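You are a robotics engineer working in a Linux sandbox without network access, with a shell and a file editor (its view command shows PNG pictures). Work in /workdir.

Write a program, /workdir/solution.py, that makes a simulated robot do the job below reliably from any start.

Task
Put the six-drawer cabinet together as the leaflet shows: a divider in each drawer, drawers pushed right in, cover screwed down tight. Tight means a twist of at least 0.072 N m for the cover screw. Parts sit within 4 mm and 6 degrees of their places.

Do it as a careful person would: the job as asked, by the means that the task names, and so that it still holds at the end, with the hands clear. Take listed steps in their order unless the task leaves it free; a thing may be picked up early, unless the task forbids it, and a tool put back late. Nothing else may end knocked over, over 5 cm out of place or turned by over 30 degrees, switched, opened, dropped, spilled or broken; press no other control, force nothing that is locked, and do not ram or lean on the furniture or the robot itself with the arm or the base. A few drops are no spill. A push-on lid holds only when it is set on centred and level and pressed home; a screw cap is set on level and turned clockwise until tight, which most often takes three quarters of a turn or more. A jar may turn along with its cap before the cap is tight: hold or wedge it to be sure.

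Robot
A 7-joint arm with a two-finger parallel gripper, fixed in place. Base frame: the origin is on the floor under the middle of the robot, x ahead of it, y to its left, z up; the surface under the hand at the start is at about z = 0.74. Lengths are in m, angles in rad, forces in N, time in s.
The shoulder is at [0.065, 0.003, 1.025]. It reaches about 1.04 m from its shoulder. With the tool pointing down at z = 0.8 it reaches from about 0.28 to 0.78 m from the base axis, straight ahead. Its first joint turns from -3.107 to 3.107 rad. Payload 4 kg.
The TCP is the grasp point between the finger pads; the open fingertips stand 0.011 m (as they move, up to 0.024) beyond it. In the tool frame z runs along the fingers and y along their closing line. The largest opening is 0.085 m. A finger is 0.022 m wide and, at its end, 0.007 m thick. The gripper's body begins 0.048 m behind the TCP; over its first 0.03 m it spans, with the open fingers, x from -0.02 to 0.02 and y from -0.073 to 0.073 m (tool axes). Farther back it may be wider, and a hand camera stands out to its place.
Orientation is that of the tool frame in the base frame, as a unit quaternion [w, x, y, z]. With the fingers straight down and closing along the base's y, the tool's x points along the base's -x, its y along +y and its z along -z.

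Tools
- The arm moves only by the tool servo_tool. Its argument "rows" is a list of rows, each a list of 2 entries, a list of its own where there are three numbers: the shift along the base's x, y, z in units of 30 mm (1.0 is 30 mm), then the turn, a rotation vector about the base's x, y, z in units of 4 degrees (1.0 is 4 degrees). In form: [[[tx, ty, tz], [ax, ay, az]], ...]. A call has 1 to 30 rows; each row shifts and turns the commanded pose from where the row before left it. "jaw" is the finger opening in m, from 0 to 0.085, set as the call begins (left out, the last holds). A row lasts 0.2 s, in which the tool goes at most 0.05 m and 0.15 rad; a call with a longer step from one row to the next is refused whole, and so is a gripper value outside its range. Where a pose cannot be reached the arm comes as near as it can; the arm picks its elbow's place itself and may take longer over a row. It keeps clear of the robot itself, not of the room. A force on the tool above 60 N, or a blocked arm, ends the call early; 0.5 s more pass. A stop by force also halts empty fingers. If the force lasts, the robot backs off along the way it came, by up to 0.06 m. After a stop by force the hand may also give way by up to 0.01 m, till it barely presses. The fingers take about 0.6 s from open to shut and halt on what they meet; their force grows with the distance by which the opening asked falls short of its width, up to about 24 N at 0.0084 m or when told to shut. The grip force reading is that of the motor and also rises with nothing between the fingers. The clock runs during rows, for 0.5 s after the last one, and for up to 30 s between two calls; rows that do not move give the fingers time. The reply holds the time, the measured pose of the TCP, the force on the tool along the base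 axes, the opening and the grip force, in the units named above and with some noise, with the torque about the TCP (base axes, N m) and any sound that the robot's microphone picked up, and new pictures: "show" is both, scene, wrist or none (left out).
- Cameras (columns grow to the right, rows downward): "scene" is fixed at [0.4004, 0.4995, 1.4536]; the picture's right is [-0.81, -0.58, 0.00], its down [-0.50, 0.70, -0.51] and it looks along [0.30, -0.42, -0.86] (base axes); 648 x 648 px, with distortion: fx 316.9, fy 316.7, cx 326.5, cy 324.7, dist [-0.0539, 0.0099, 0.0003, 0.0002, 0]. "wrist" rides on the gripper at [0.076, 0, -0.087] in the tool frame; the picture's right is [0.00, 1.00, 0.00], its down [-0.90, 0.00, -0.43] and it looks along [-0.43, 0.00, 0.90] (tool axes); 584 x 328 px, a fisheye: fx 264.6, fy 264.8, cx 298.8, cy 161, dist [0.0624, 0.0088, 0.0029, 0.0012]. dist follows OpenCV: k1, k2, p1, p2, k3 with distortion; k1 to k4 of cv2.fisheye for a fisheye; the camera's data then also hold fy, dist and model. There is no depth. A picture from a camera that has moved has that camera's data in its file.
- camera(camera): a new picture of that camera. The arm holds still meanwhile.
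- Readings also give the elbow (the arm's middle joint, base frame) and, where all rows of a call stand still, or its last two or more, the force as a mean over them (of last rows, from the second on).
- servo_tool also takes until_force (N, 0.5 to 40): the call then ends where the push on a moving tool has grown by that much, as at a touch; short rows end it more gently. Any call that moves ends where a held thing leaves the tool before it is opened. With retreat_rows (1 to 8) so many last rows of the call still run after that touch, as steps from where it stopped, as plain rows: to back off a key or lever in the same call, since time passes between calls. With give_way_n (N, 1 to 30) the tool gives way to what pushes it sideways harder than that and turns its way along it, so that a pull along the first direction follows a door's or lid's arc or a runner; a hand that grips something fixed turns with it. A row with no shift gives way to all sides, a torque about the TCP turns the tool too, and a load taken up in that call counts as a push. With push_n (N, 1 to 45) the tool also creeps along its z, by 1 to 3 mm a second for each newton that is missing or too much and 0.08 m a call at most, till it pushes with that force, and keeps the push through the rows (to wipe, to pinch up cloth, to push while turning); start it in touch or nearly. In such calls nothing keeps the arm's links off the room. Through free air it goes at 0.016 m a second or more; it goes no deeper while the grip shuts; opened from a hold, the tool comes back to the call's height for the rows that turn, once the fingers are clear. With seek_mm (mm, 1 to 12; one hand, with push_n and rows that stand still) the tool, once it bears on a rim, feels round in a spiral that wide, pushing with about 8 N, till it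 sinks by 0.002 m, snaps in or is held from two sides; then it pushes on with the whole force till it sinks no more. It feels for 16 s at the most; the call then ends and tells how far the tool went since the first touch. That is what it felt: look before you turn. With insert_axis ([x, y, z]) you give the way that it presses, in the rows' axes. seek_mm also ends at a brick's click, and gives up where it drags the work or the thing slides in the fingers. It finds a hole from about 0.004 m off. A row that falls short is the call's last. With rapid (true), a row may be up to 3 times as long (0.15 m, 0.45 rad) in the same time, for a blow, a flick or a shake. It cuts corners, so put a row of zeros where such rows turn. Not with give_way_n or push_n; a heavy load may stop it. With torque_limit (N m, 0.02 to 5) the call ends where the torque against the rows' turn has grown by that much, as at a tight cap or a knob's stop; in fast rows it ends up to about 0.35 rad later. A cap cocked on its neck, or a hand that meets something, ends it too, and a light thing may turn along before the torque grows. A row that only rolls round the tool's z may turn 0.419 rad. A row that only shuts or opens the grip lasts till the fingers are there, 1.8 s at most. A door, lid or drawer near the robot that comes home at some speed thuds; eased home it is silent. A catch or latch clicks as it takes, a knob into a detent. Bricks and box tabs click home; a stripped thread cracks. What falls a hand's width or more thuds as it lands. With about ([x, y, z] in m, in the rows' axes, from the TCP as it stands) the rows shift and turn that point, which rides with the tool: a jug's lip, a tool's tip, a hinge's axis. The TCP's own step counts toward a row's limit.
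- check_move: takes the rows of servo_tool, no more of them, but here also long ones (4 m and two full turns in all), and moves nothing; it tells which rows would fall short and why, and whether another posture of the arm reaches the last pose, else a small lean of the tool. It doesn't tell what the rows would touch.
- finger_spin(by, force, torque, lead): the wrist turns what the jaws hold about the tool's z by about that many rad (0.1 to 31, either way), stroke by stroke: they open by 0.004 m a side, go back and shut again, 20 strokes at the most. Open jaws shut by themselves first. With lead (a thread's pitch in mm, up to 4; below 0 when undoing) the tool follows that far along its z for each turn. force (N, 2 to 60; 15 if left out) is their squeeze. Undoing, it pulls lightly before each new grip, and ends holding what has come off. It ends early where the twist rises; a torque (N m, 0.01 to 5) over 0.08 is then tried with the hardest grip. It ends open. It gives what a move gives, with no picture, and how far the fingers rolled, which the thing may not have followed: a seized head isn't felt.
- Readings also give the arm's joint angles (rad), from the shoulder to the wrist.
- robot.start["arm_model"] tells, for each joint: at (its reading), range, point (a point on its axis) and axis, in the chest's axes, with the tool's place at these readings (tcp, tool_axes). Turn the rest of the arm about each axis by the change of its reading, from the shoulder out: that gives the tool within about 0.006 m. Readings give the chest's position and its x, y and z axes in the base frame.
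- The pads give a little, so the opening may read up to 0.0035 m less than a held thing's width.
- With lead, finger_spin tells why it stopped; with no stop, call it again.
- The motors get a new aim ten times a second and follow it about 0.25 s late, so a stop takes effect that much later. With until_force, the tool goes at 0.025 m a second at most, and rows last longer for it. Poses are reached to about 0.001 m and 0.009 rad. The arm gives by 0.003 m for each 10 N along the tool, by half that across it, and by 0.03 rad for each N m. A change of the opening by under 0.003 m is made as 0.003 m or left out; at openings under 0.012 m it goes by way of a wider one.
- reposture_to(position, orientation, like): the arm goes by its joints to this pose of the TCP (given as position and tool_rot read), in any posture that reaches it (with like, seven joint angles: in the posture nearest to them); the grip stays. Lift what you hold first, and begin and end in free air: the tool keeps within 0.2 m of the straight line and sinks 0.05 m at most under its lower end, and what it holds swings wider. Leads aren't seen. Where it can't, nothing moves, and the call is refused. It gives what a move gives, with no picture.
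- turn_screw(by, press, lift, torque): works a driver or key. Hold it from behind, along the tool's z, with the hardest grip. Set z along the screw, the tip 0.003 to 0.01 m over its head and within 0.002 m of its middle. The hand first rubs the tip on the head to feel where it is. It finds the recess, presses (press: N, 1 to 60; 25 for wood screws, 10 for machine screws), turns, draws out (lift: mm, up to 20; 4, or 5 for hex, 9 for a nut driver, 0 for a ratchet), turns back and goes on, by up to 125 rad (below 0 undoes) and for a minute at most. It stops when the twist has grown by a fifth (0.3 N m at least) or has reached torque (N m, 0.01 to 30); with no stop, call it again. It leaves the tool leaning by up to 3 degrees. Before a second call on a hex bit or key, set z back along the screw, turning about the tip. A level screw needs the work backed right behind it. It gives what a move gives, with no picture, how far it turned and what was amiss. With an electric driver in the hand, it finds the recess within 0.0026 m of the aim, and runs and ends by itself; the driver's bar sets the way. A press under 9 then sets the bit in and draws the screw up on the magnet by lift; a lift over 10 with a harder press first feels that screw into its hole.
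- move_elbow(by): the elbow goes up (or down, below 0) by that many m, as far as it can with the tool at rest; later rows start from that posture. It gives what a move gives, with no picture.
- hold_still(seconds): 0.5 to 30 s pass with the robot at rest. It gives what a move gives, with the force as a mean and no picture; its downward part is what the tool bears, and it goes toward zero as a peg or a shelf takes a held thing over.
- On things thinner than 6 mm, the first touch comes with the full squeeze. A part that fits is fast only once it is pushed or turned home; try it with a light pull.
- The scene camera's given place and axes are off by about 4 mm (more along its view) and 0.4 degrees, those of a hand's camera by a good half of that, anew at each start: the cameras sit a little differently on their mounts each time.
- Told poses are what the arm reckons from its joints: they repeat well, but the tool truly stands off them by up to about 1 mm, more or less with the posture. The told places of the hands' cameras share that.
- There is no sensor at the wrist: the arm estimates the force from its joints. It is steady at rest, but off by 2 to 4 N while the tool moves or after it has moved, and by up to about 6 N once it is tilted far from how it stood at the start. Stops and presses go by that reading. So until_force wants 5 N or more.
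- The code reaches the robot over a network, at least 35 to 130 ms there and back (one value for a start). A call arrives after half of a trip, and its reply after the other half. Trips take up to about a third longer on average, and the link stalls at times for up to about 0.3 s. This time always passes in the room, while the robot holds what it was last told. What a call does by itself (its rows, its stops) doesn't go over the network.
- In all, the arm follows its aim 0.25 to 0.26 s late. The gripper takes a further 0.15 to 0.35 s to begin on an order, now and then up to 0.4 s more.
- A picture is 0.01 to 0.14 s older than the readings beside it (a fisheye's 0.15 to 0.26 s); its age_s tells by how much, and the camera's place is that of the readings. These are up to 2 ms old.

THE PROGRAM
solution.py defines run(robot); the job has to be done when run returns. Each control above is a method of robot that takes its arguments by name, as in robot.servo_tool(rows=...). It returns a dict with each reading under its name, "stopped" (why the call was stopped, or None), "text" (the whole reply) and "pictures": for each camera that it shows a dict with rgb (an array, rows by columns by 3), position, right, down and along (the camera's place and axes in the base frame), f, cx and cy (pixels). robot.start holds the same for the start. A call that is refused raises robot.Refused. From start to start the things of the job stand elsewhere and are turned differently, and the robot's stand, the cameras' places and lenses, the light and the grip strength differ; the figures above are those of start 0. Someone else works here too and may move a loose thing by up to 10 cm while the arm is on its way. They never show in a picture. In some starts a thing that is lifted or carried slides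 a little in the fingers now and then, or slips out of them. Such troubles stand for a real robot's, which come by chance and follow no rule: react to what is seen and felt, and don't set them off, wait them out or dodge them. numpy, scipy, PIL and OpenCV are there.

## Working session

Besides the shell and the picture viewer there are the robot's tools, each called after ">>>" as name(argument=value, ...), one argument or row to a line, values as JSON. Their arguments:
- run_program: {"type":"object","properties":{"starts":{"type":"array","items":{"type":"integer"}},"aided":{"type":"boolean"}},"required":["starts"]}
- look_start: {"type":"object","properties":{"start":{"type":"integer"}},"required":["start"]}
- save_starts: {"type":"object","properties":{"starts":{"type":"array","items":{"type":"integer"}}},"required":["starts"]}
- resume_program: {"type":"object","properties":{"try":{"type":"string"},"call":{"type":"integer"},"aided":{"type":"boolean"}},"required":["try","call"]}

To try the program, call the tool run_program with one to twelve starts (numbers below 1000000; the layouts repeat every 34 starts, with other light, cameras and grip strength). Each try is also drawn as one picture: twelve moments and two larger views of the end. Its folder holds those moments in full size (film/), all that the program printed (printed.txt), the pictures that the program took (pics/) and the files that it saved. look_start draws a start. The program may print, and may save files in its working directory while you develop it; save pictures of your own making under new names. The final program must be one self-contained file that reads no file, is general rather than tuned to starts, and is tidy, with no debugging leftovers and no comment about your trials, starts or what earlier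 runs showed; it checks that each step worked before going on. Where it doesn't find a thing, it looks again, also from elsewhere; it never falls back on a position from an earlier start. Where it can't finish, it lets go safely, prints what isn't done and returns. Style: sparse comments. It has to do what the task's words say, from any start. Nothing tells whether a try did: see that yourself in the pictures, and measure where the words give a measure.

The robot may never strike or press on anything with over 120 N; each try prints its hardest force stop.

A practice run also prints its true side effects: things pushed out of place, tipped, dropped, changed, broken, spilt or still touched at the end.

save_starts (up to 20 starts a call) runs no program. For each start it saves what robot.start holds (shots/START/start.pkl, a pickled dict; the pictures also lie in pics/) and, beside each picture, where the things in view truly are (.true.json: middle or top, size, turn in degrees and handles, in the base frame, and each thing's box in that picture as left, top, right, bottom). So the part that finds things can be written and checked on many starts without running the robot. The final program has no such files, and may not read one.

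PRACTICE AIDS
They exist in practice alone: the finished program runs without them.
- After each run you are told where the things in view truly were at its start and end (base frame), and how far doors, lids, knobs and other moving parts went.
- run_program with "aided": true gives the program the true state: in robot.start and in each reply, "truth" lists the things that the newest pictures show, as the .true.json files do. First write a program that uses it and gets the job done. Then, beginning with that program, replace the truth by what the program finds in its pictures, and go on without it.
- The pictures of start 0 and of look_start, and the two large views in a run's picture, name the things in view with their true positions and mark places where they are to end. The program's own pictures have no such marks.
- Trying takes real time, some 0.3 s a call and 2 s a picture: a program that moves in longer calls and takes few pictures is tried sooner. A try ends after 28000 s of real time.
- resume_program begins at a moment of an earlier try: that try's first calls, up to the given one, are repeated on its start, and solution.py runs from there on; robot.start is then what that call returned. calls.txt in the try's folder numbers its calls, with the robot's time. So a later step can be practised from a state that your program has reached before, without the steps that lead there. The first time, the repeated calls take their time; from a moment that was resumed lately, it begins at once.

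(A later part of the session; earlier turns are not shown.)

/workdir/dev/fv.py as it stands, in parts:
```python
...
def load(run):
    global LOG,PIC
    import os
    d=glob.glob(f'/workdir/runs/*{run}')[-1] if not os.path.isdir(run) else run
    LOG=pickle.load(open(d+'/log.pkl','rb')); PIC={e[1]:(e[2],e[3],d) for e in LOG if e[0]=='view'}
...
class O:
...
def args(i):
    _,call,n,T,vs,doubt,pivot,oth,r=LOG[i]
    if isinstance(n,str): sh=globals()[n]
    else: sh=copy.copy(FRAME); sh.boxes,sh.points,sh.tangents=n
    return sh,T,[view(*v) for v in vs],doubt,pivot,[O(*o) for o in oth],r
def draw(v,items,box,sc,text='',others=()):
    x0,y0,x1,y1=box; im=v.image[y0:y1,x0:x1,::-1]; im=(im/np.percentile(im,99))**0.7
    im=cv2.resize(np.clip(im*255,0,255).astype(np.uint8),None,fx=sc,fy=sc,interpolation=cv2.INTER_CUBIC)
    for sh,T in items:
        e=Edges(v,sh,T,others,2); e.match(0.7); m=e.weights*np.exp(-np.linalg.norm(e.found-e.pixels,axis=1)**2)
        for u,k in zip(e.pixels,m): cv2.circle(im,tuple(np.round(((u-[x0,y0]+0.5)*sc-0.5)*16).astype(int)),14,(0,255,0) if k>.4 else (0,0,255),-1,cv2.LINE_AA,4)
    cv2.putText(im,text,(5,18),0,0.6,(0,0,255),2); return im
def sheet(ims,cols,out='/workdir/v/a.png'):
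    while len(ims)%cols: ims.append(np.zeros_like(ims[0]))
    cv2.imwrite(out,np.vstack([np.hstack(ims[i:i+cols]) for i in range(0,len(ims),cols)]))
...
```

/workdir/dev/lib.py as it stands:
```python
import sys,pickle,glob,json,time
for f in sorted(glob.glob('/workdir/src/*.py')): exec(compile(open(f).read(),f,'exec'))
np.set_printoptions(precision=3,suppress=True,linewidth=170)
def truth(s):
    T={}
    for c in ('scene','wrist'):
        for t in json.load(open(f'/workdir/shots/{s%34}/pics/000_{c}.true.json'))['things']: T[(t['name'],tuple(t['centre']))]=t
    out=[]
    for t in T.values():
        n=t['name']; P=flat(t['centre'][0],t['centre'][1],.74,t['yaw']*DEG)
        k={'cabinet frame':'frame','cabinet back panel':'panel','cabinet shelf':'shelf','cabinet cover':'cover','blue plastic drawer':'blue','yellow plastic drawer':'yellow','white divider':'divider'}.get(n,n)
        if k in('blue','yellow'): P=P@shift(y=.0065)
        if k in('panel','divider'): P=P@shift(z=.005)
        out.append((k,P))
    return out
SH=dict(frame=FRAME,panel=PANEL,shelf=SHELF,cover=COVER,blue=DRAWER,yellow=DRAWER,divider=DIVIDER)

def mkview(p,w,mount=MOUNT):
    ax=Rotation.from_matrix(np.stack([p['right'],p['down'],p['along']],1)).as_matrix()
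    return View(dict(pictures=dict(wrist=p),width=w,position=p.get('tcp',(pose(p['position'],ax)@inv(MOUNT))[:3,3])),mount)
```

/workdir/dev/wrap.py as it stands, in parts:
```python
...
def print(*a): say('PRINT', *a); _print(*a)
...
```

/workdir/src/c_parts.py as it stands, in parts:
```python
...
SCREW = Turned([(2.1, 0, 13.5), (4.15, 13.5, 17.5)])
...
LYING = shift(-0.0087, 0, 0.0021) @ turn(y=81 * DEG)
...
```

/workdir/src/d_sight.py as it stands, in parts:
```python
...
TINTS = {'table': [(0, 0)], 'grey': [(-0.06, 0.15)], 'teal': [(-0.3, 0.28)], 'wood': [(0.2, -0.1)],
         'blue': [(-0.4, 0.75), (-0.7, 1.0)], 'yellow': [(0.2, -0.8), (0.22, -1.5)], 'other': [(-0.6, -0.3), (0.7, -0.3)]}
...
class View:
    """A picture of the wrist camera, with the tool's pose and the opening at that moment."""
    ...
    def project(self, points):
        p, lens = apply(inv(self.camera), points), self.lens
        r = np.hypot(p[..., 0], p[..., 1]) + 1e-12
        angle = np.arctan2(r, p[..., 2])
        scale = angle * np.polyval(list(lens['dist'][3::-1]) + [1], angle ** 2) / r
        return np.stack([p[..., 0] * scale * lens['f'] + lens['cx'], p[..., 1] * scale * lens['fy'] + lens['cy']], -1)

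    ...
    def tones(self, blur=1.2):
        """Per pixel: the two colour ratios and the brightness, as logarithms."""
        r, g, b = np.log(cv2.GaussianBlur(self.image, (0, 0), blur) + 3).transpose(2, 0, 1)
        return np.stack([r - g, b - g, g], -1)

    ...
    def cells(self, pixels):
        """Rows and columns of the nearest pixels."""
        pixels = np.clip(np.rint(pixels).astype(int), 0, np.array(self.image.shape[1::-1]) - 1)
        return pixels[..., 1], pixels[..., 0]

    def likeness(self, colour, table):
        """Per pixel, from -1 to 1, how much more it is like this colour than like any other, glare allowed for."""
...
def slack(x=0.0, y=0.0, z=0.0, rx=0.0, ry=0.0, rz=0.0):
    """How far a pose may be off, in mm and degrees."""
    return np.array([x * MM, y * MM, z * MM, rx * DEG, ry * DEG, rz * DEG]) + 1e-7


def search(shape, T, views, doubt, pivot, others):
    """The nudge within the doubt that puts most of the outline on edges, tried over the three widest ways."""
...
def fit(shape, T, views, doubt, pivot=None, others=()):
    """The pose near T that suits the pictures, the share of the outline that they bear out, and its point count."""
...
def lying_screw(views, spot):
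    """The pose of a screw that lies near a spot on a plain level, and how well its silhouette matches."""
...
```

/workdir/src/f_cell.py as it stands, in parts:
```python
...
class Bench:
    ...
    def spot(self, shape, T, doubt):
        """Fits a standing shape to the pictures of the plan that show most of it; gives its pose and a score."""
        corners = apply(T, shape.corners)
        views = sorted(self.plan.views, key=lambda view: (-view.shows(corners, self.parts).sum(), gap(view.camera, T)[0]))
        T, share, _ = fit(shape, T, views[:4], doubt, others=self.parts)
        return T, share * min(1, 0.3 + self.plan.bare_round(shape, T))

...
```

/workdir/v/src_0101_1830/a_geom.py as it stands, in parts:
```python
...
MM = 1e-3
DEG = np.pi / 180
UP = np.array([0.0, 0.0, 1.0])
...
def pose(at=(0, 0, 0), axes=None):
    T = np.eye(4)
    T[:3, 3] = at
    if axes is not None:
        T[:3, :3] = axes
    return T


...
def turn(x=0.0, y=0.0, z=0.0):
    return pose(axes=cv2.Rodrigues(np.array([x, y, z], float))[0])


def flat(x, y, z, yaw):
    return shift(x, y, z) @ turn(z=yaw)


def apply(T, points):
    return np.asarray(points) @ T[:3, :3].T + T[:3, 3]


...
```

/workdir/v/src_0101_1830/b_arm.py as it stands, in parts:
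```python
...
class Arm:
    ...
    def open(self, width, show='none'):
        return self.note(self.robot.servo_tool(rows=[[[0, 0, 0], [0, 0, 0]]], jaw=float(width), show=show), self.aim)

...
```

View /workdir/v/a.png

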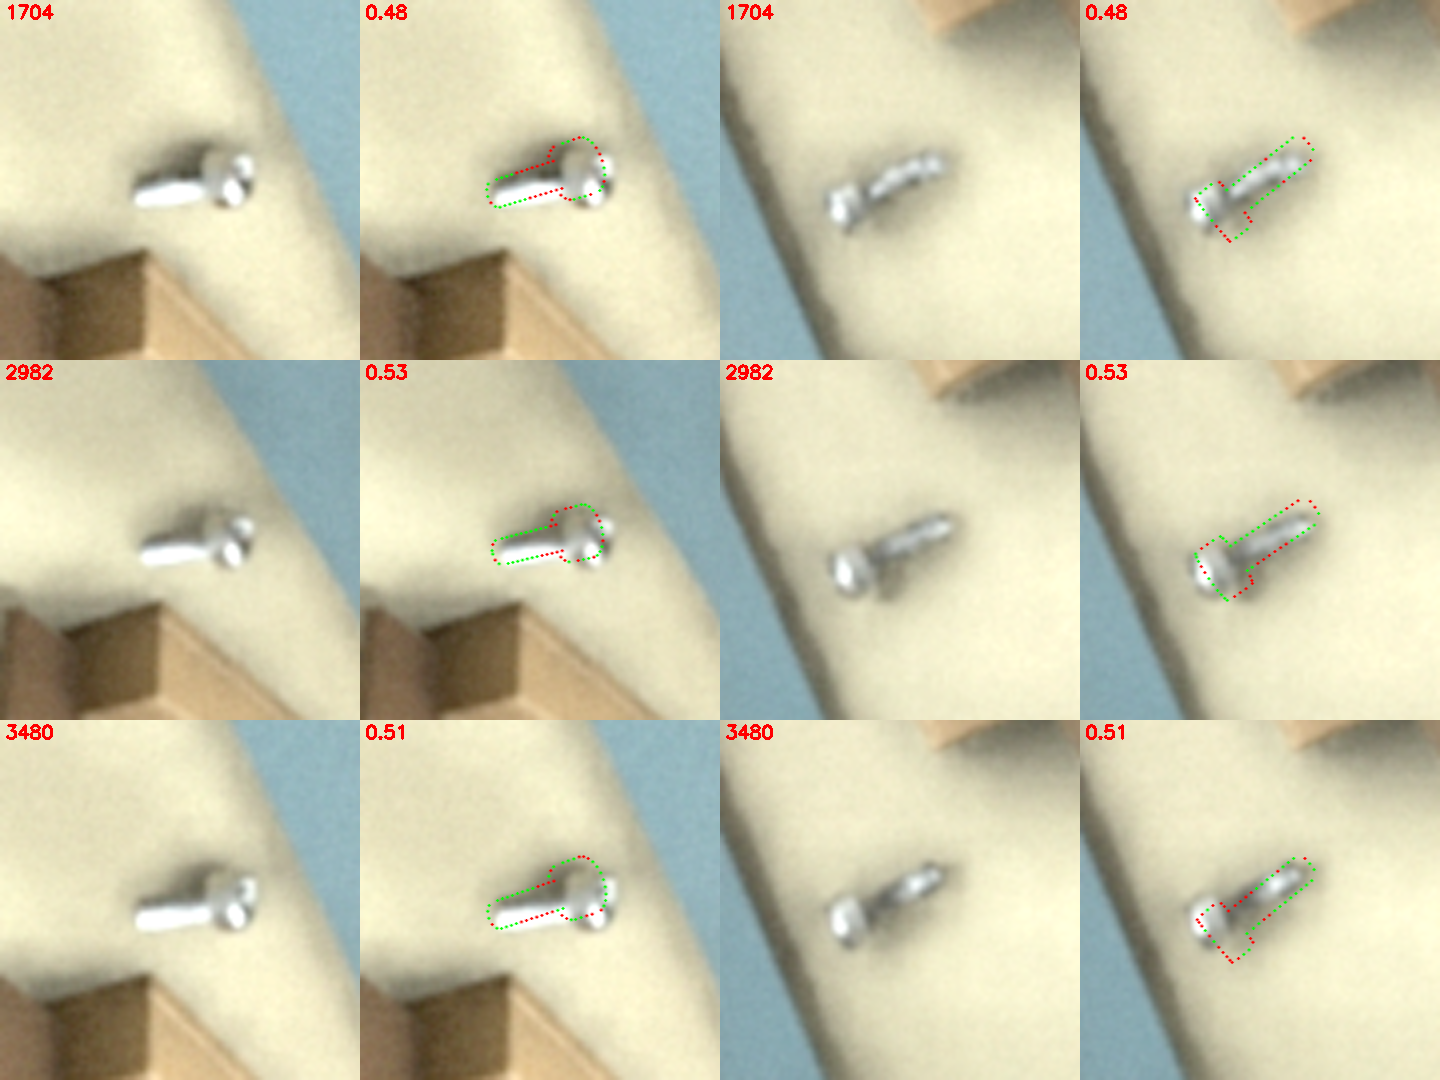

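```bash
cd /workdir && cat > dev/q25.py <<'E'
exec(open('/workdir/dev/fv.py').read())
import re
D=[]
for run in ('041_start55','041_start21','042_start22','042_start31'):
    load(run); L=open('/workdir/runs/%s/log.txt'%run).read().split('\n')
    idx=[i for i,e in enumerate(LOG) if e[0]=='fit' and isinstance(e[2],str) and e[2]=='SCREW' and len(e[4])==2 and e[5] is not None and abs(e[5][0]-0.001)<1e-5 and e[5][5]>1e-3]
    tone=[e for e in LOG if e[0]=='snap'][-1][2]['tone']
    for i in idx:
        sh,T,vs,db,pv,oth,r=args(i); k=next(k for k,l in enumerate(L) if 'fit %d SCREW'%i in l)
        pos=bool(re.search('take screw|fetch screw',L[k+2])); spot=pv[:3,3]
        if np.linalg.norm(spot[:2]-[.566,-.261])<.01 and '31' in run: pos=True
        if np.linalg.norm(spot[:2]-[.744,.189])<.015 and '31' in run: pos=None
        for v in vs: v.image=v.image.astype(np.uint8); v.lens={a:b for a,b in v.lens.items() if a!='rgb'}
        D.append(dict(run=run,i=i,pos=pos,spot=spot,tone=tone,views=[v.__dict__ for v in vs],oth=LOG[i][7]))
pickle.dump(D,open('/workdir/dev/screws.pkl','wb')); print(len(D),sum(d['pos'] is True for d in D))
E
python dev/q25.py; ls -la dev/screws.pkl
cat > dev/q26.py <<'E'
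exec(open('/workdir/dev/fv.py').read())
D=pickle.load(open('/workdir/dev/screws.pkl','rb'))
def mk(d):
    V=[]
    for q in d['views']:
        v=View.__new__(View); v.__dict__.update(q); v.image=np.float32(v.image); V.append(v)
    return V
def feats(d,dark,dbt):
    views=mk(d); spot=d['spot']; table=d['tone']; parts=[O(*o) for o in d['oth']]
    def ground(self,size):
        plain = copy.copy(self); plain.image, plain.labels = np.float32(cv2.medianBlur(np.uint8(self.image), size)), None
        x=self.tones(0.8) - plain.tones(0.8); x[...,2]=np.maximum(x[...,2],-dark*x[...,2])
        return plain, np.abs(x) @ np.float32([1, 2, 0.5])
    View.ground=ground
    T, match = lying_screw(views, spot); out=[]
    for db in dbt:
        T2,share,count = fit(SCREW, T, views, db, pose(apply(T,SCREW.centre)), parts); out.append(share)
    metal, beside = [], []
    for view in views:
        steel = view.likeness('grey', table)
        metal.append(steel[view.cells(view.project(apply(T, np.linspace(0.002, 0.016, 8)[:, None] * UP)))].mean())
        angles = np.arange(120) * 3 * DEG
        circle = np.c_[np.cos(angles), np.sin(angles)] @ view.camera[:3, :2].T
        rings = apply(T, SCREW.centre) + np.arange(15, 28, 3)[:, None, None] * MM * circle
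        beside.append(np.median(((steel > 0) & (view.ground(41)[1] > 0.12))[view.cells(view.project(rings))].sum(1)))
    return [match,*out,count,max(metal),min(beside),np.arctan2(T[1,2],T[0,2])/DEG]
if sys.argv[0].endswith('q26.py'):
    R={dk:np.array([feats(d,dk,[slack(1,1,0,rz=3),slack(1.5,1.5,0,rz=8)]) for d in D]) for dk in (1,0.3)}
    pickle.dump(R,open('/workdir/dev/feat.pkl','wb'))
    for k in np.argsort(-(R[.3][:,0]+R[.3][:,1]))[:70]:
        d=D[k]; print(d['run'][-2:],d['i'],d['pos'],d['spot'][:2].round(2),' | '.join('%.2f %.2f %.2f n%d m%.1f b%d y%d'%tuple(R[dk][k]) for dk in R))
E
python dev/q26.py
```

```text
199 19
-rw-r--r-- 1 agent agent 229242253 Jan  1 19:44 dev/screws.pkl
21 1941 True [0.82 0.09] 0.81 0.85 0.87 n100 m0.8 b0 y59 | 0.84 0.83 0.87 n100 m1.0 b0 y59
21 1718 True [0.82 0.1 ] 0.84 0.76 0.75 n95 m1.0 b0 y115 | 0.86 0.71 0.71 n94 m1.0 b0 y110
21 2552 True [0.84 0.1 ] 0.78 0.78 0.77 n99 m1.0 b7 y-10 | 0.81 0.75 0.77 n99 m1.0 b6 y-5
21 2054 True [0.82 0.09] 0.79 0.67 0.72 n92 m0.5 b0 y35 | 0.86 0.67 0.72 n92 m0.5 b0 y35
31 1432 True [0.8  0.27] 0.85 0.65 0.63 n108 m1.0 b0 y0 | 0.87 0.65 0.63 n106 m1.0 b0 y0
21 2411 True [0.82 0.09] 0.81 0.66 0.67 n93 m1.0 b0 y20 | 0.85 0.67 0.68 n93 m1.0 b0 y25
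55 2400 True [0.71 0.27] 0.85 0.68 0.68 n107 m1.0 b0 y0 | 0.83 0.68 0.68 n107 m1.0 b0 y0
21 2167 True [0.82 0.08] 0.80 0.66 0.67 n93 m0.9 b0 y25 | 0.85 0.67 0.67 n93 m1.0 b0 y25
31 173 True [0.46 0.19] 0.84 0.63 0.64 n103 m1.0 b0 y-105 | 0.88 0.63 0.64 n103 m1.0 b0 y-105
21 2294 True [0.82 0.1 ] 0.81 0.69 0.67 n100 m1.0 b0 y25 | 0.88 0.63 0.66 n101 m1.0 b0 y20
31 1288 True [ 0.52 -0.51] 0.81 0.59 0.61 n99 m0.9 b0 y70 | 0.85 0.64 0.63 n98 m1.0 b0 y75
21 1826 True [0.82 0.1 ] 0.81 0.65 0.70 n101 m0.8 b0 y100 | 0.84 0.64 0.70 n102 m0.7 b0 y100
31 85 True [0.77 0.27] 0.84 0.60 0.61 n101 m1.0 b0 y135 | 0.86 0.62 0.61 n101 m1.0 b0 y130
31 864 True [ 0.51 -0.4 ] 0.79 0.61 0.63 n104 m0.8 b0 y-10 | 0.84 0.64 0.63 n104 m0.8 b0 y-5
21 2643 True [0.83 0.1 ] 0.80 0.67 0.70 n98 m0.9 b6 y-5 | 0.81 0.64 0.66 n98 m1.0 b7 y-5
55 2625 True [0.72 0.31] 0.79 0.56 0.56 n97 m1.0 b0 y54 | 0.84 0.56 0.56 n97 m1.0 b0 y54
31 4442 True [ 0.5  -0.39] 0.71 0.52 0.54 n101 m0.5 b0 y65 | 0.80 0.53 0.58 n100 m1.0 b0 y70
31 2701 False [0.72 0.55] 0.61 0.39 0.63 n20 m-0.5 b0 y105 | 0.63 0.64 0.77 n18 m-0.5 b0 y110
31 2039 None [0.74 0.19] 0.75 0.44 0.50 n93 m0.8 b0 y145 | 0.77 0.49 0.50 n93 m0.6 b0 y150
31 2019 False [0.56 0.2 ] 0.73 0.52 0.53 n80 m0.8 b3 y-75 | 0.74 0.52 0.39 n63 m1.0 b3 y-75
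31 2580 False [0.7  0.21] 0.71 0.47 0.55 n74 m0.7 b3 y-75 | 0.73 0.51 0.53 n68 m1.0 b3 y-80
31 4245 None [0.74 0.19] 0.75 0.46 0.45 n86 m0.6 b0 y145 | 0.77 0.46 0.45 n86 m0.6 b0 y145
31 3367 False [0.56 0.21] 0.73 0.50 0.52 n75 m0.3 b3 y-75 | 0.73 0.50 0.51 n75 m0.5 b4 y-75
31 3331 False [0.55 0.15] 0.73 0.53 0.38 n26 m0.0 b5 y90 | 0.69 0.53 0.38 n26 m0.0 b5 y90
31 3379 False [0.56 0.17] 0.64 0.56 0.59 n61 m1.0 b4 y95 | 0.65 0.56 0.59 n61 m1.0 b4 y95
31 2875 False [0.52 0.2 ] 0.62 0.31 0.31 n98 m-1.0 b4 y-165 | 0.66 0.55 0.56 n49 m1.0 b4 y-80
22 99 False [ 0.75 -0.47] 0.63 0.51 0.52 n94 m0.4 b3 y-155 | 0.73 0.49 0.50 n95 m0.4 b3 y-155
31 852 False [ 0.78 -0.39] 0.64 0.50 0.51 n103 m-0.7 b3 y25 | 0.72 0.48 0.51 n103 m-0.6 b3 y20
31 2029 False [0.6  0.38] 0.72 0.37 0.40 n80 m-1.0 b0 y-100 | 0.73 0.47 0.48 n88 m-1.0 b0 y-100
31 3696 False [0.74 0.17] 0.62 0.60 0.60 n44 m-1.0 b0 y-175 | 0.58 0.61 0.61 n6 m0.1 b0 y-59
31 4130 False [0.56 0.2 ] 0.73 0.50 0.52 n79 m0.8 b4 y-75 | 0.74 0.45 0.51 n71 m1.0 b3 y-75
31 2762 False [ 0.78 -0.4 ] 0.64 0.40 0.53 n101 m-1.0 b2 y-170 | 0.74 0.43 0.45 n102 m-0.6 b2 y10
31 3480 True [ 0.56 -0.26] 0.71 0.49 0.52 n104 m0.7 b2 y-170 | 0.68 0.50 0.52 n102 m1.0 b0 y165
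31 4209 False [0.6  0.19] 0.66 0.47 0.49 n70 m1.0 b3 y-75 | 0.70 0.47 0.48 n69 m1.0 b3 y-75
31 2655 False [0.53 0.43] 0.60 0.60 0.65 n32 m-1.0 b0 y-14 | 0.64 0.53 0.60 n30 m-1.0 b0 y-14
22 111 False [0.72 0.41] 0.52 0.64 0.62 n18 m-1.0 b0 y70 | 0.56 0.60 0.64 n17 m-1.0 b0 y80
31 2253 False [0.79 0.47] 0.58 0.58 0.62 n38 m-1.0 b0 y29 | 0.59 0.57 0.59 n38 m-1.0 b0 y29
31 4118 False [ 0.61 -0.1 ] 0.71 0.43 0.58 n15 m-1.0 b0 y90 | 0.73 0.43 0.58 n15 m-1.0 b0 y90
31 2806 False [0.66 0.21] 0.69 0.52 0.53 n72 m0.8 b4 y-75 | 0.71 0.45 0.52 n69 m1.0 b4 y-75
31 3226 False [0.56 0.18] 0.63 0.51 0.60 n58 m1.0 b3 y-75 | 0.64 0.51 0.62 n57 m1.0 b3 y-75
31 1910 False [0.71 0.17] 0.70 0.50 0.50 n13 m0.7 b5 y-85 | 0.69 0.47 0.45 n14 m1.0 b5 y-80
31 2443 False [0.63 0.21] 0.72 0.53 0.52 n71 m0.8 b4 y-75 | 0.73 0.42 0.51 n63 m1.0 b4 y-75
31 1890 False [0.6  0.39] 0.69 0.43 0.40 n77 m-1.0 b0 y-100 | 0.72 0.43 0.43 n73 m-1.0 b0 y-100
31 3587 False [0.6  0.39] 0.71 0.39 0.45 n84 m-1.0 b0 y-100 | 0.73 0.41 0.44 n72 m-1.0 b0 y-100
31 2895 False [0.57 0.15] 0.65 0.60 0.62 n23 m0.0 b4 y100 | 0.64 0.50 0.51 n30 m0.2 b4 y-80
31 2485 False [0.77 0.48] 0.64 0.53 0.56 n51 m-1.0 b0 y-50 | 0.63 0.51 0.55 n51 m-1.0 b0 y-50
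31 4045 False [ 0.67 -0.28] 0.70 0.51 0.50 n39 m-1.0 b0 y-14 | 0.71 0.43 0.49 n41 m-1.0 b0 y-19
31 1692 False [0.7  0.29] 0.63 0.44 0.50 n60 m-1.0 b0 y85 | 0.63 0.50 0.51 n41 m-1.0 b0 y85
31 2364 False [ 0.66 -0.27] 0.70 0.46 0.45 n52 m-1.0 b2 y-5 | 0.66 0.47 0.46 n51 m-1.0 b2 y-5
31 2431 False [0.63 0.2 ] 0.73 0.47 0.48 n61 m0.9 b4 y-75 | 0.75 0.38 0.48 n61 m0.9 b3 y-75
31 2112 None [0.74 0.19] 0.72 0.38 0.38 n93 m0.7 b0 y150 | 0.74 0.38 0.38 n93 m0.7 b0 y150
31 1797 False [ 0.78 -0.4 ] 0.64 0.55 0.58 n102 m-1.0 b3 y-175 | 0.74 0.38 0.46 n103 m-0.6 b3 y10
31 1660 False [0.79 0.47] 0.58 0.26 0.60 n33 m-1.0 b0 y29 | 0.59 0.53 0.64 n32 m-1.0 b0 y29
31 3149 False [0.53 0.18] 0.68 0.41 0.50 n74 m1.0 b3 y-75 | 0.71 0.41 0.50 n74 m1.0 b3 y-75
31 2156 False [0.56 0.19] 0.72 0.48 0.49 n76 m0.8 b3 y-90 | 0.73 0.39 0.47 n75 m0.5 b3 y-95
31 2497 False [0.73 0.18] 0.60 0.36 0.41 n74 m-1.0 b0 y175 | 0.62 0.50 0.52 n49 m-1.0 b0 y5
31 4154 False [0.56 0.19] 0.70 0.42 0.43 n79 m0.5 b3 y-95 | 0.71 0.41 0.44 n80 m0.6 b3 y-95
31 3575 False [0.7 0.2] 0.66 0.47 0.49 n55 m0.8 b3 y100 | 0.62 0.50 0.51 n56 m0.7 b4 y105
31 3563 False [0.59 0.22] 0.64 0.48 0.53 n78 m0.4 b4 y-75 | 0.69 0.42 0.53 n82 m0.8 b3 y-75
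31 3355 False [0.53 0.16] 0.57 0.48 0.51 n47 m1.0 b3 y95 | 0.62 0.50 0.53 n48 m1.0 b3 y95
31 3468 False [0.8  0.37] 0.57 0.51 0.55 n54 m-1.0 b1 y5 | 0.61 0.51 0.55 n54 m-1.0 b1 y5
31 1987 False [0.74 0.17] 0.66 0.48 0.51 n48 m-1.0 b0 y-175 | 0.61 0.50 0.55 n30 m0.3 b0 y-64
31 2794 False [0.6 0.4] 0.63 0.43 0.47 n28 m-1.0 b0 y150 | 0.64 0.47 0.45 n33 m-1.0 b0 y155
31 1704 True [ 0.56 -0.26] 0.67 0.49 0.49 n104 m0.6 b2 y-170 | 0.65 0.46 0.48 n100 m0.9 b1 y0
31 3823 False [ 0.78 -0.4 ] 0.64 0.52 0.53 n99 m-1.0 b3 y-175 | 0.70 0.40 0.46 n103 m-0.6 b2 y10
31 2772 False [0.6  0.21] 0.62 0.43 0.51 n50 m0.6 b3 y-75 | 0.59 0.51 0.61 n39 m0.9 b2 y105
31 3101 False [0.52 0.49] 0.71 0.17 0.18 n103 m-1.0 b3 y-90 | 0.66 0.42 0.43 n84 m0.0 b4 y95
21 1688 False [ 0.73 -0.43] 0.71 0.40 0.45 n105 m-1.0 b3 y-24 | 0.70 0.38 0.39 n106 m-0.8 b3 y-30
31 3791 False [0.7  0.29] 0.61 0.42 0.45 n57 m-1.0 b0 y25 | 0.61 0.46 0.54 n16 m-1.0 b0 y95
31 3250 False [0.7  0.19] 0.63 0.49 0.49 n53 m0.8 b3 y95 | 0.66 0.42 0.46 n46 m1.0 b3 y95
```

```bash
cd /workdir && cat > dev/q27.py <<'E'
exec(open('/workdir/dev/q26.py').read())
rows=[]
for i in (1704,2982,4442,85,2019,99):
    d=next(d for d in D if d['i']==i and d['run'][:3]=='042'); V=mk(d); ims=[]
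    xy = np.stack(np.mgrid[-40:41, -40:41], -1) * 0.5 * MM
    P = d['spot'] + np.dstack([xy, np.full(xy.shape[:2], 0.0033)])
    for v in V:
        px=np.float32(v.project(P)); R=lambda a: cv2.remap(np.float32(a),px,None,cv2.INTER_LINEAR)
        pl=v.ground(41)[0]; x=v.tones(.8)-pl.tones(.8)
        g=lambda a: np.dstack([np.clip(a,0,1)*255]*3)
        ims+=[R(v.image)[...,::-1],g(R(v.ground(41)[1])/.45),g(.5+R(x[...,1])*2.5),g(.5+R(x[...,2])*.7)]
    rows+= [cv2.resize(np.uint8(a),None,fx=2.2,fy=2.2,interpolation=cv2.INTER_CUBIC) for a in ims]
sheet(rows,8)
E
python dev/q27.py
```

```text
(no output)
```

View /workdir/v/a.png

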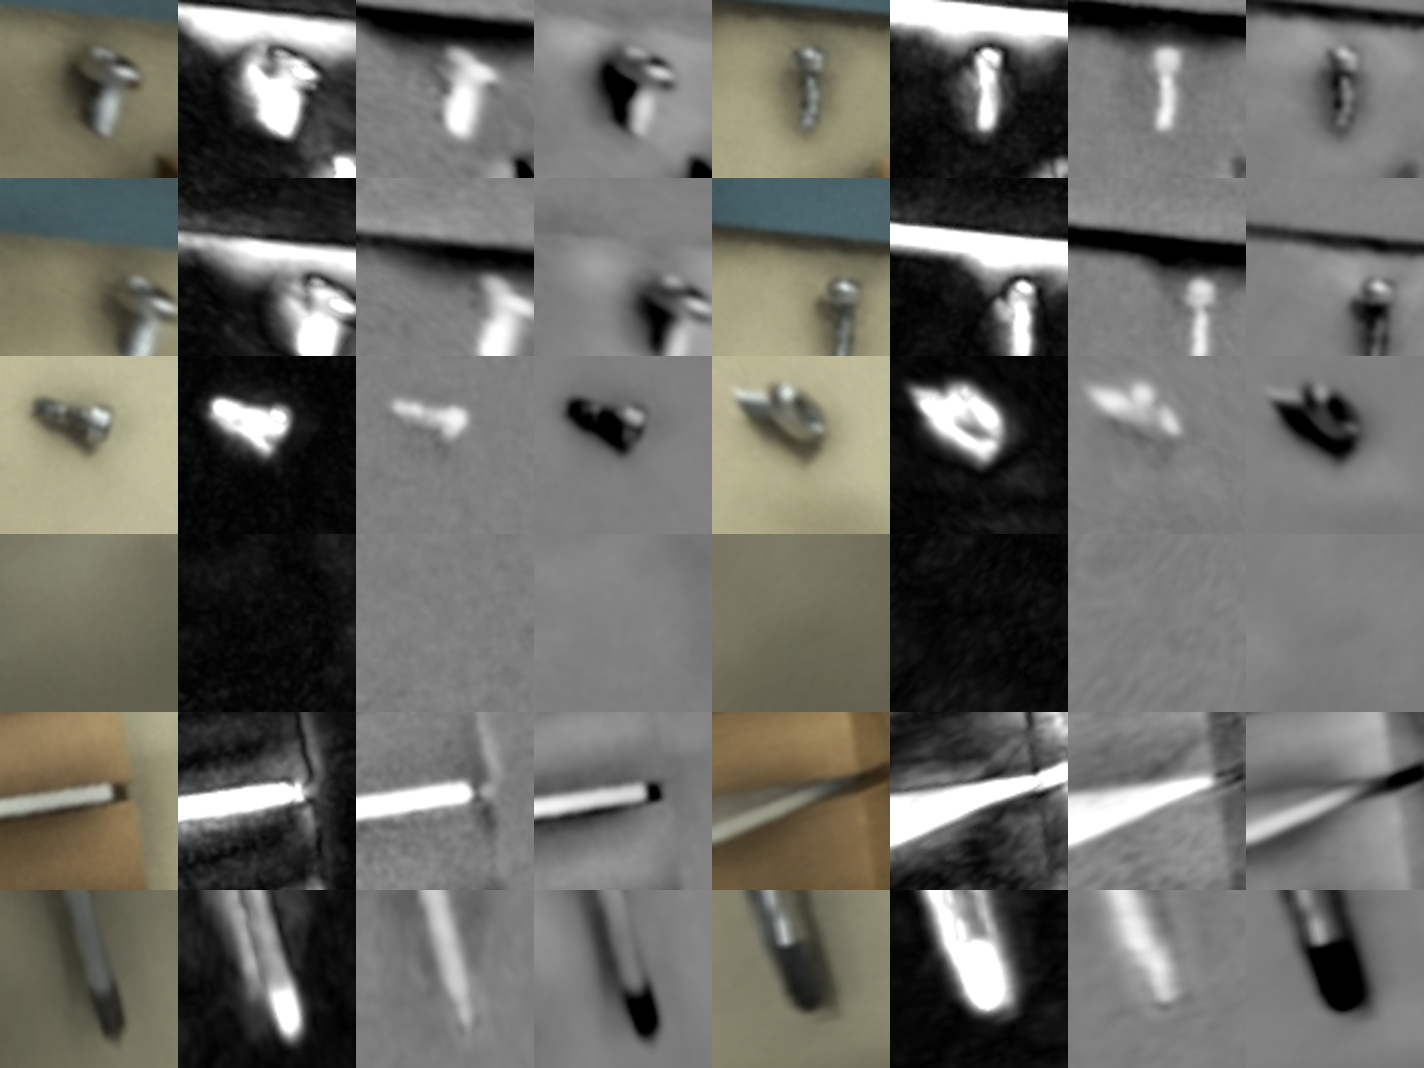

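```bash
cd /workdir && cat > dev/q28.py <<'E'
exec(open('/workdir/dev/q26.py').read())
def oddness(v,table,k,dark):
    if not hasattr(v,'g'): v.g=(v.tones(0.8)-table, v.ground(41)[0].tones(0.8)-table)
    own,plain=v.g; away=[np.linalg.norm(t[...,:2]-TINTS['grey'][0],axis=-1) for t in (own,plain)]
    d=own[...,2]-plain[...,2]
    return np.minimum(k*np.maximum(away[1]-away[0],0)+0.5*np.maximum(d,-dark*d),0.45).astype(np.float32)
def ls(views,spot,table,*par):
    xy = np.stack(np.mgrid[-56:57, -56:57], -1) * 0.5 * MM
    points = spot + np.dstack([xy, np.full(xy.shape[:2], 0.0033)])
    odd = np.mean([cv2.remap(oddness(view,table,*par), np.float32(view.project(points)), None, cv2.INTER_LINEAR) for view in views], 0)
    options = []
    for yaw in np.arange(0, 360, 5) * DEG:
        local = xy[28:-28, 28:-28] @ turn(z=yaw)[:2, :2]
        along, across = np.abs(np.array([local, local - [0.0067, 0]]) / MM).transpose(3, 0, 1, 2)
        out = np.minimum(np.maximum(along[0] - 8.7, across[0] - 2.1), np.maximum(along[1] - 2.4, across[1] - 4.15))
        score = cv2.matchTemplate(odd, np.float32(np.clip(0.5 - out, 0, 1)), cv2.TM_CCOEFF_NORMED, mask=np.float32(out < 4))
        score = np.nan_to_num(score, posinf=0); cell = np.unravel_index(score.argmax(), score.shape)
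        options.append((flat(*spot + np.r_[xy[28:, 28:][cell], 0], yaw) @ LYING, score[cell]))
    return max(options, key=lambda option: option[1])
PAR=[(4,0),(4,.3),(3,.6)]
if sys.argv[0].endswith('q28.py'):
    R=[]
    for d in D:
        V=mk(d); parts=[O(*o) for o in d['oth']]; row=[]
        for par in PAR:
            T,m=ls(V,d['spot'],d['tone'],*par); T2,sh,n=fit(SCREW,T,V,slack(1,1,0,rz=3),pose(d['spot']),parts)
            metal=max(v.likeness('grey',d['tone'])[v.cells(v.project(apply(T2,np.linspace(0.002, 0.016, 8)[:, None] * UP)))].mean() for v in V)
            row.append([m,sh,n,metal,np.arctan2(T[1,2],T[0,2])/DEG])
        R.append(row)
    R=np.array(R); pickle.dump(R,open('/workdir/dev/feat.pkl','wb'))
    key=R[:,1,0]+R[:,1,1]*np.minimum(1,R[:,1,2]/60)-(R[:,1,3]<.2)
    for j,k in enumerate(np.argsort(-key)):
        d=D[k]
        if j<34 or d['pos']: print(d['run'][-2:],d['i'],d['pos'],d['spot'][:2].round(2),' | '.join('%.2f %.2f n%d m%.1f y%d'%tuple(r) for r in R[k]))
E
python dev/q28.py
```

```text
21 1941 True [0.82 0.09] 0.83 0.71 n99 m0.6 y54 | 0.82 0.84 n100 m0.8 y59 | 0.83 0.84 n100 m0.8 y59
21 1718 True [0.82 0.1 ] 0.86 0.74 n94 m1.0 y110 | 0.85 0.70 n94 m1.0 y115 | 0.84 0.71 n94 m1.0 y115
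21 2552 True [0.84 0.1 ] 0.78 0.75 n100 m0.7 y-5 | 0.79 0.75 n100 m0.7 y-5 | 0.80 0.75 n100 m0.7 y-5
55 2400 True [0.71 0.27] 0.84 0.68 n107 m1.0 y0 | 0.85 0.68 n107 m1.0 y0 | 0.86 0.68 n107 m1.0 y0
31 173 True [0.46 0.19] 0.88 0.63 n103 m1.0 y-105 | 0.88 0.63 n103 m1.0 y-105 | 0.87 0.63 n103 m1.0 y-105
21 2054 True [0.82 0.09] 0.85 0.67 n95 m0.5 y35 | 0.83 0.67 n95 m0.5 y35 | 0.82 0.67 n95 m0.5 y35
31 1432 True [0.8  0.27] 0.87 0.63 n107 m1.0 y0 | 0.87 0.63 n107 m1.0 y0 | 0.86 0.63 n107 m1.0 y0
21 2411 True [0.82 0.09] 0.83 0.67 n93 m1.0 y25 | 0.81 0.68 n93 m1.0 y25 | 0.81 0.66 n94 m1.0 y20
31 864 True [ 0.51 -0.4 ] 0.85 0.63 n104 m0.8 y-5 | 0.86 0.63 n104 m0.8 y-5 | 0.85 0.58 n104 m0.8 y-10
31 1288 True [ 0.52 -0.51] 0.86 0.64 n98 m1.0 y75 | 0.85 0.64 n97 m1.0 y75 | 0.83 0.64 n97 m1.0 y75
21 2294 True [0.82 0.1 ] 0.81 0.68 n102 m1.0 y25 | 0.81 0.68 n102 m1.0 y25 | 0.82 0.68 n101 m1.0 y25
21 2167 True [0.82 0.08] 0.82 0.67 n93 m0.9 y25 | 0.81 0.67 n93 m0.9 y25 | 0.80 0.66 n94 m0.9 y25
31 85 True [0.77 0.27] 0.84 0.62 n100 m1.0 y130 | 0.83 0.62 n100 m1.0 y130 | 0.84 0.62 n100 m1.0 y130
31 4442 True [ 0.5  -0.39] 0.85 0.58 n100 m1.0 y75 | 0.85 0.59 n101 m1.0 y75 | 0.81 0.58 n100 m1.0 y75
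21 2643 True [0.83 0.1 ] 0.76 0.66 n99 m0.9 y-5 | 0.78 0.66 n99 m0.9 y-5 | 0.80 0.66 n99 m0.9 y-5
21 1826 True [0.82 0.1 ] 0.79 0.62 n101 m0.7 y100 | 0.79 0.64 n103 m1.0 y100 | 0.81 0.65 n103 m1.0 y100
55 2625 True [0.72 0.31] 0.83 0.56 n98 m1.0 y54 | 0.82 0.60 n99 m0.9 y54 | 0.82 0.56 n98 m1.0 y54
31 1704 True [ 0.56 -0.26] 0.83 0.47 n99 m0.9 y0 | 0.84 0.47 n99 m0.9 y0 | 0.81 0.46 n100 m0.9 y0
31 2982 False [ 0.55 -0.27] 0.79 0.45 n99 m0.8 y0 | 0.81 0.45 n99 m0.8 y0 | 0.81 0.43 n99 m0.6 y0
31 3480 True [ 0.56 -0.26] 0.83 0.41 n101 m0.9 y0 | 0.84 0.41 n101 m0.9 y0 | 0.82 0.41 n101 m0.9 y0
31 4245 None [0.74 0.19] 0.76 0.49 n87 m0.6 y150 | 0.75 0.49 n87 m0.6 y150 | 0.77 0.49 n87 m0.6 y150
31 2039 None [0.74 0.19] 0.76 0.47 n95 m0.6 y150 | 0.76 0.47 n95 m0.6 y150 | 0.77 0.48 n94 m0.6 y150
31 4130 False [0.56 0.2 ] 0.71 0.48 n79 m0.7 y-75 | 0.70 0.51 n92 m0.4 y-80 | 0.71 0.49 n94 m0.4 y-75
31 2019 False [0.56 0.2 ] 0.71 0.51 n65 m0.5 y-75 | 0.70 0.51 n65 m0.5 y-75 | 0.72 0.50 n85 m0.2 y-75
22 99 False [ 0.75 -0.47] 0.75 0.44 n92 m1.0 y-160 | 0.72 0.48 n94 m0.9 y-160 | 0.71 0.51 n95 m0.6 y-155
31 2156 False [0.56 0.19] 0.69 0.41 n55 m0.8 y-95 | 0.70 0.49 n63 m0.8 y-90 | 0.72 0.42 n63 m0.8 y-95
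31 3226 False [0.56 0.18] 0.67 0.09 n106 m-1.0 y-80 | 0.65 0.57 n54 m1.0 y100 | 0.63 0.60 n59 m1.0 y95
31 3250 False [0.7  0.19] 0.70 0.48 n47 m1.0 y95 | 0.68 0.52 n55 m0.9 y95 | 0.67 0.52 n55 m0.9 y95
31 2875 False [0.52 0.2 ] 0.71 0.33 n70 m1.0 y100 | 0.70 0.56 n49 m1.0 y-80 | 0.69 0.34 n69 m1.0 y100
31 4098 False [0.66 0.19] 0.66 0.51 n66 m1.0 y100 | 0.65 0.51 n66 m1.0 y100 | 0.62 0.54 n65 m1.0 y100
31 2443 False [0.63 0.21] 0.72 0.46 n67 m1.0 y-80 | 0.71 0.44 n71 m0.6 y-75 | 0.71 0.42 n68 m1.0 y-75
31 3149 False [0.53 0.18] 0.71 0.43 n82 m0.9 y-75 | 0.71 0.43 n82 m0.9 y-75 | 0.72 0.43 n79 m0.8 y-75
31 2431 False [0.63 0.2 ] 0.76 0.39 n67 m1.0 y-80 | 0.75 0.39 n67 m1.0 y-80 | 0.75 0.47 n77 m0.5 y-75
31 4209 False [0.6  0.19] 0.68 0.46 n69 m1.0 y-75 | 0.68 0.46 n69 m1.0 y-75 | 0.68 0.46 n69 m1.0 y-75
```

```bash
cd /workdir && cat > dev/q29.py <<'E'
exec(open('/workdir/dev/q28.py').read().replace("return max(options, key=lambda option: option[1])","return options"))
ims=[]
for d in D:
    if not(d['pos'] or d['i']==2982): continue
    V=mk(d); parts=[O(*o) for o in d['oth']]; s=''
    for par in [(4,.3),(2.5,.6)]:
        o=ls(V,d['spot'],d['tone'],*par); k=int(np.argmax([m for _,m in o])); k2=max(range(k+30,k+43),key=lambda j:o[j%72][1])%72
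        for j in (k,k2):
            T,m=o[j]; T2,sh,n=fit(SCREW,T,V,slack(1,1,0,rz=3),pose(d['spot']),parts); s+=' y%3d %.2f+%.2f'%(j*5,m,sh)
            if d['i'] in (1704,2982,3480) and par[0]==4:
                for v in V:
                    h=36;u=np.rint(v.project(apply(T2,SCREW.centre))).astype(int); ims+=[draw(v,[(SCREW,T2)],(u[0]-h,u[1]-h,u[0]+h,u[1]+h),4,'%.2f'%sh)]
        s+=' |'
    print(d['run'][-2:],d['i'],s)
sheet(ims,4)
E
python dev/q29.py
```

```text
55 2400  y  0 0.85+0.68 y180 0.68+0.44 | y  0 0.85+0.68 y180 0.68+0.44 |
55 2625  y 55 0.82+0.60 y240 0.76+0.49 | y 55 0.82+0.56 y240 0.75+0.49 |
21 1718  y115 0.85+0.70 y300 0.76+0.60 | y115 0.84+0.71 y300 0.74+0.60 |
21 1826  y100 0.79+0.64 y285 0.70+0.44 | y100 0.82+0.65 y285 0.70+0.44 |
21 1941  y 60 0.82+0.84 y245 0.78+0.63 | y 60 0.83+0.84 y245 0.76+0.64 |
21 2054  y 35 0.83+0.67 y220 0.76+0.60 | y 35 0.82+0.67 y215 0.76+0.49 |
21 2167  y 25 0.81+0.67 y205 0.77+0.58 | y 25 0.81+0.66 y210 0.76+0.59 |
21 2294  y 25 0.81+0.68 y215 0.74+0.55 | y 25 0.83+0.68 y215 0.74+0.55 |
21 2411  y 25 0.81+0.68 y205 0.74+0.56 | y 20 0.82+0.66 y205 0.75+0.56 |
21 2552  y355 0.79+0.75 y170 0.72+0.51 | y355 0.81+0.75 y170 0.73+0.51 |
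21 2643  y355 0.78+0.66 y170 0.72+0.52 | y355 0.82+0.66 y170 0.72+0.52 |
31 85  y130 0.83+0.62 y315 0.78+0.47 | y130 0.85+0.60 y315 0.79+0.47 |
31 173  y255 0.88+0.63 y 70 0.75+0.53 | y255 0.86+0.63 y 70 0.74+0.53 |
31 864  y355 0.86+0.63 y175 0.77+0.40 | y350 0.85+0.58 y175 0.77+0.40 |
31 1288  y 75 0.85+0.64 y255 0.77+0.56 | y 75 0.83+0.64 y260 0.76+0.56 |
31 1432  y  0 0.87+0.63 y175 0.70+0.42 | y  0 0.86+0.63 y175 0.71+0.42 |
31 1704  y  0 0.84+0.47 y170 0.81+0.54 | y  0 0.80+0.46 y175 0.75+0.56 |
31 2982  y  0 0.81+0.45 y170 0.78+0.55 | y  0 0.81+0.43 y180 0.75+0.60 |
31 3480  y  0 0.84+0.41 y170 0.82+0.53 | y  0 0.81+0.41 y180 0.77+0.58 |
31 4442  y 75 0.85+0.59 y255 0.79+0.41 | y 75 0.81+0.58 y260 0.76+0.42 |
```

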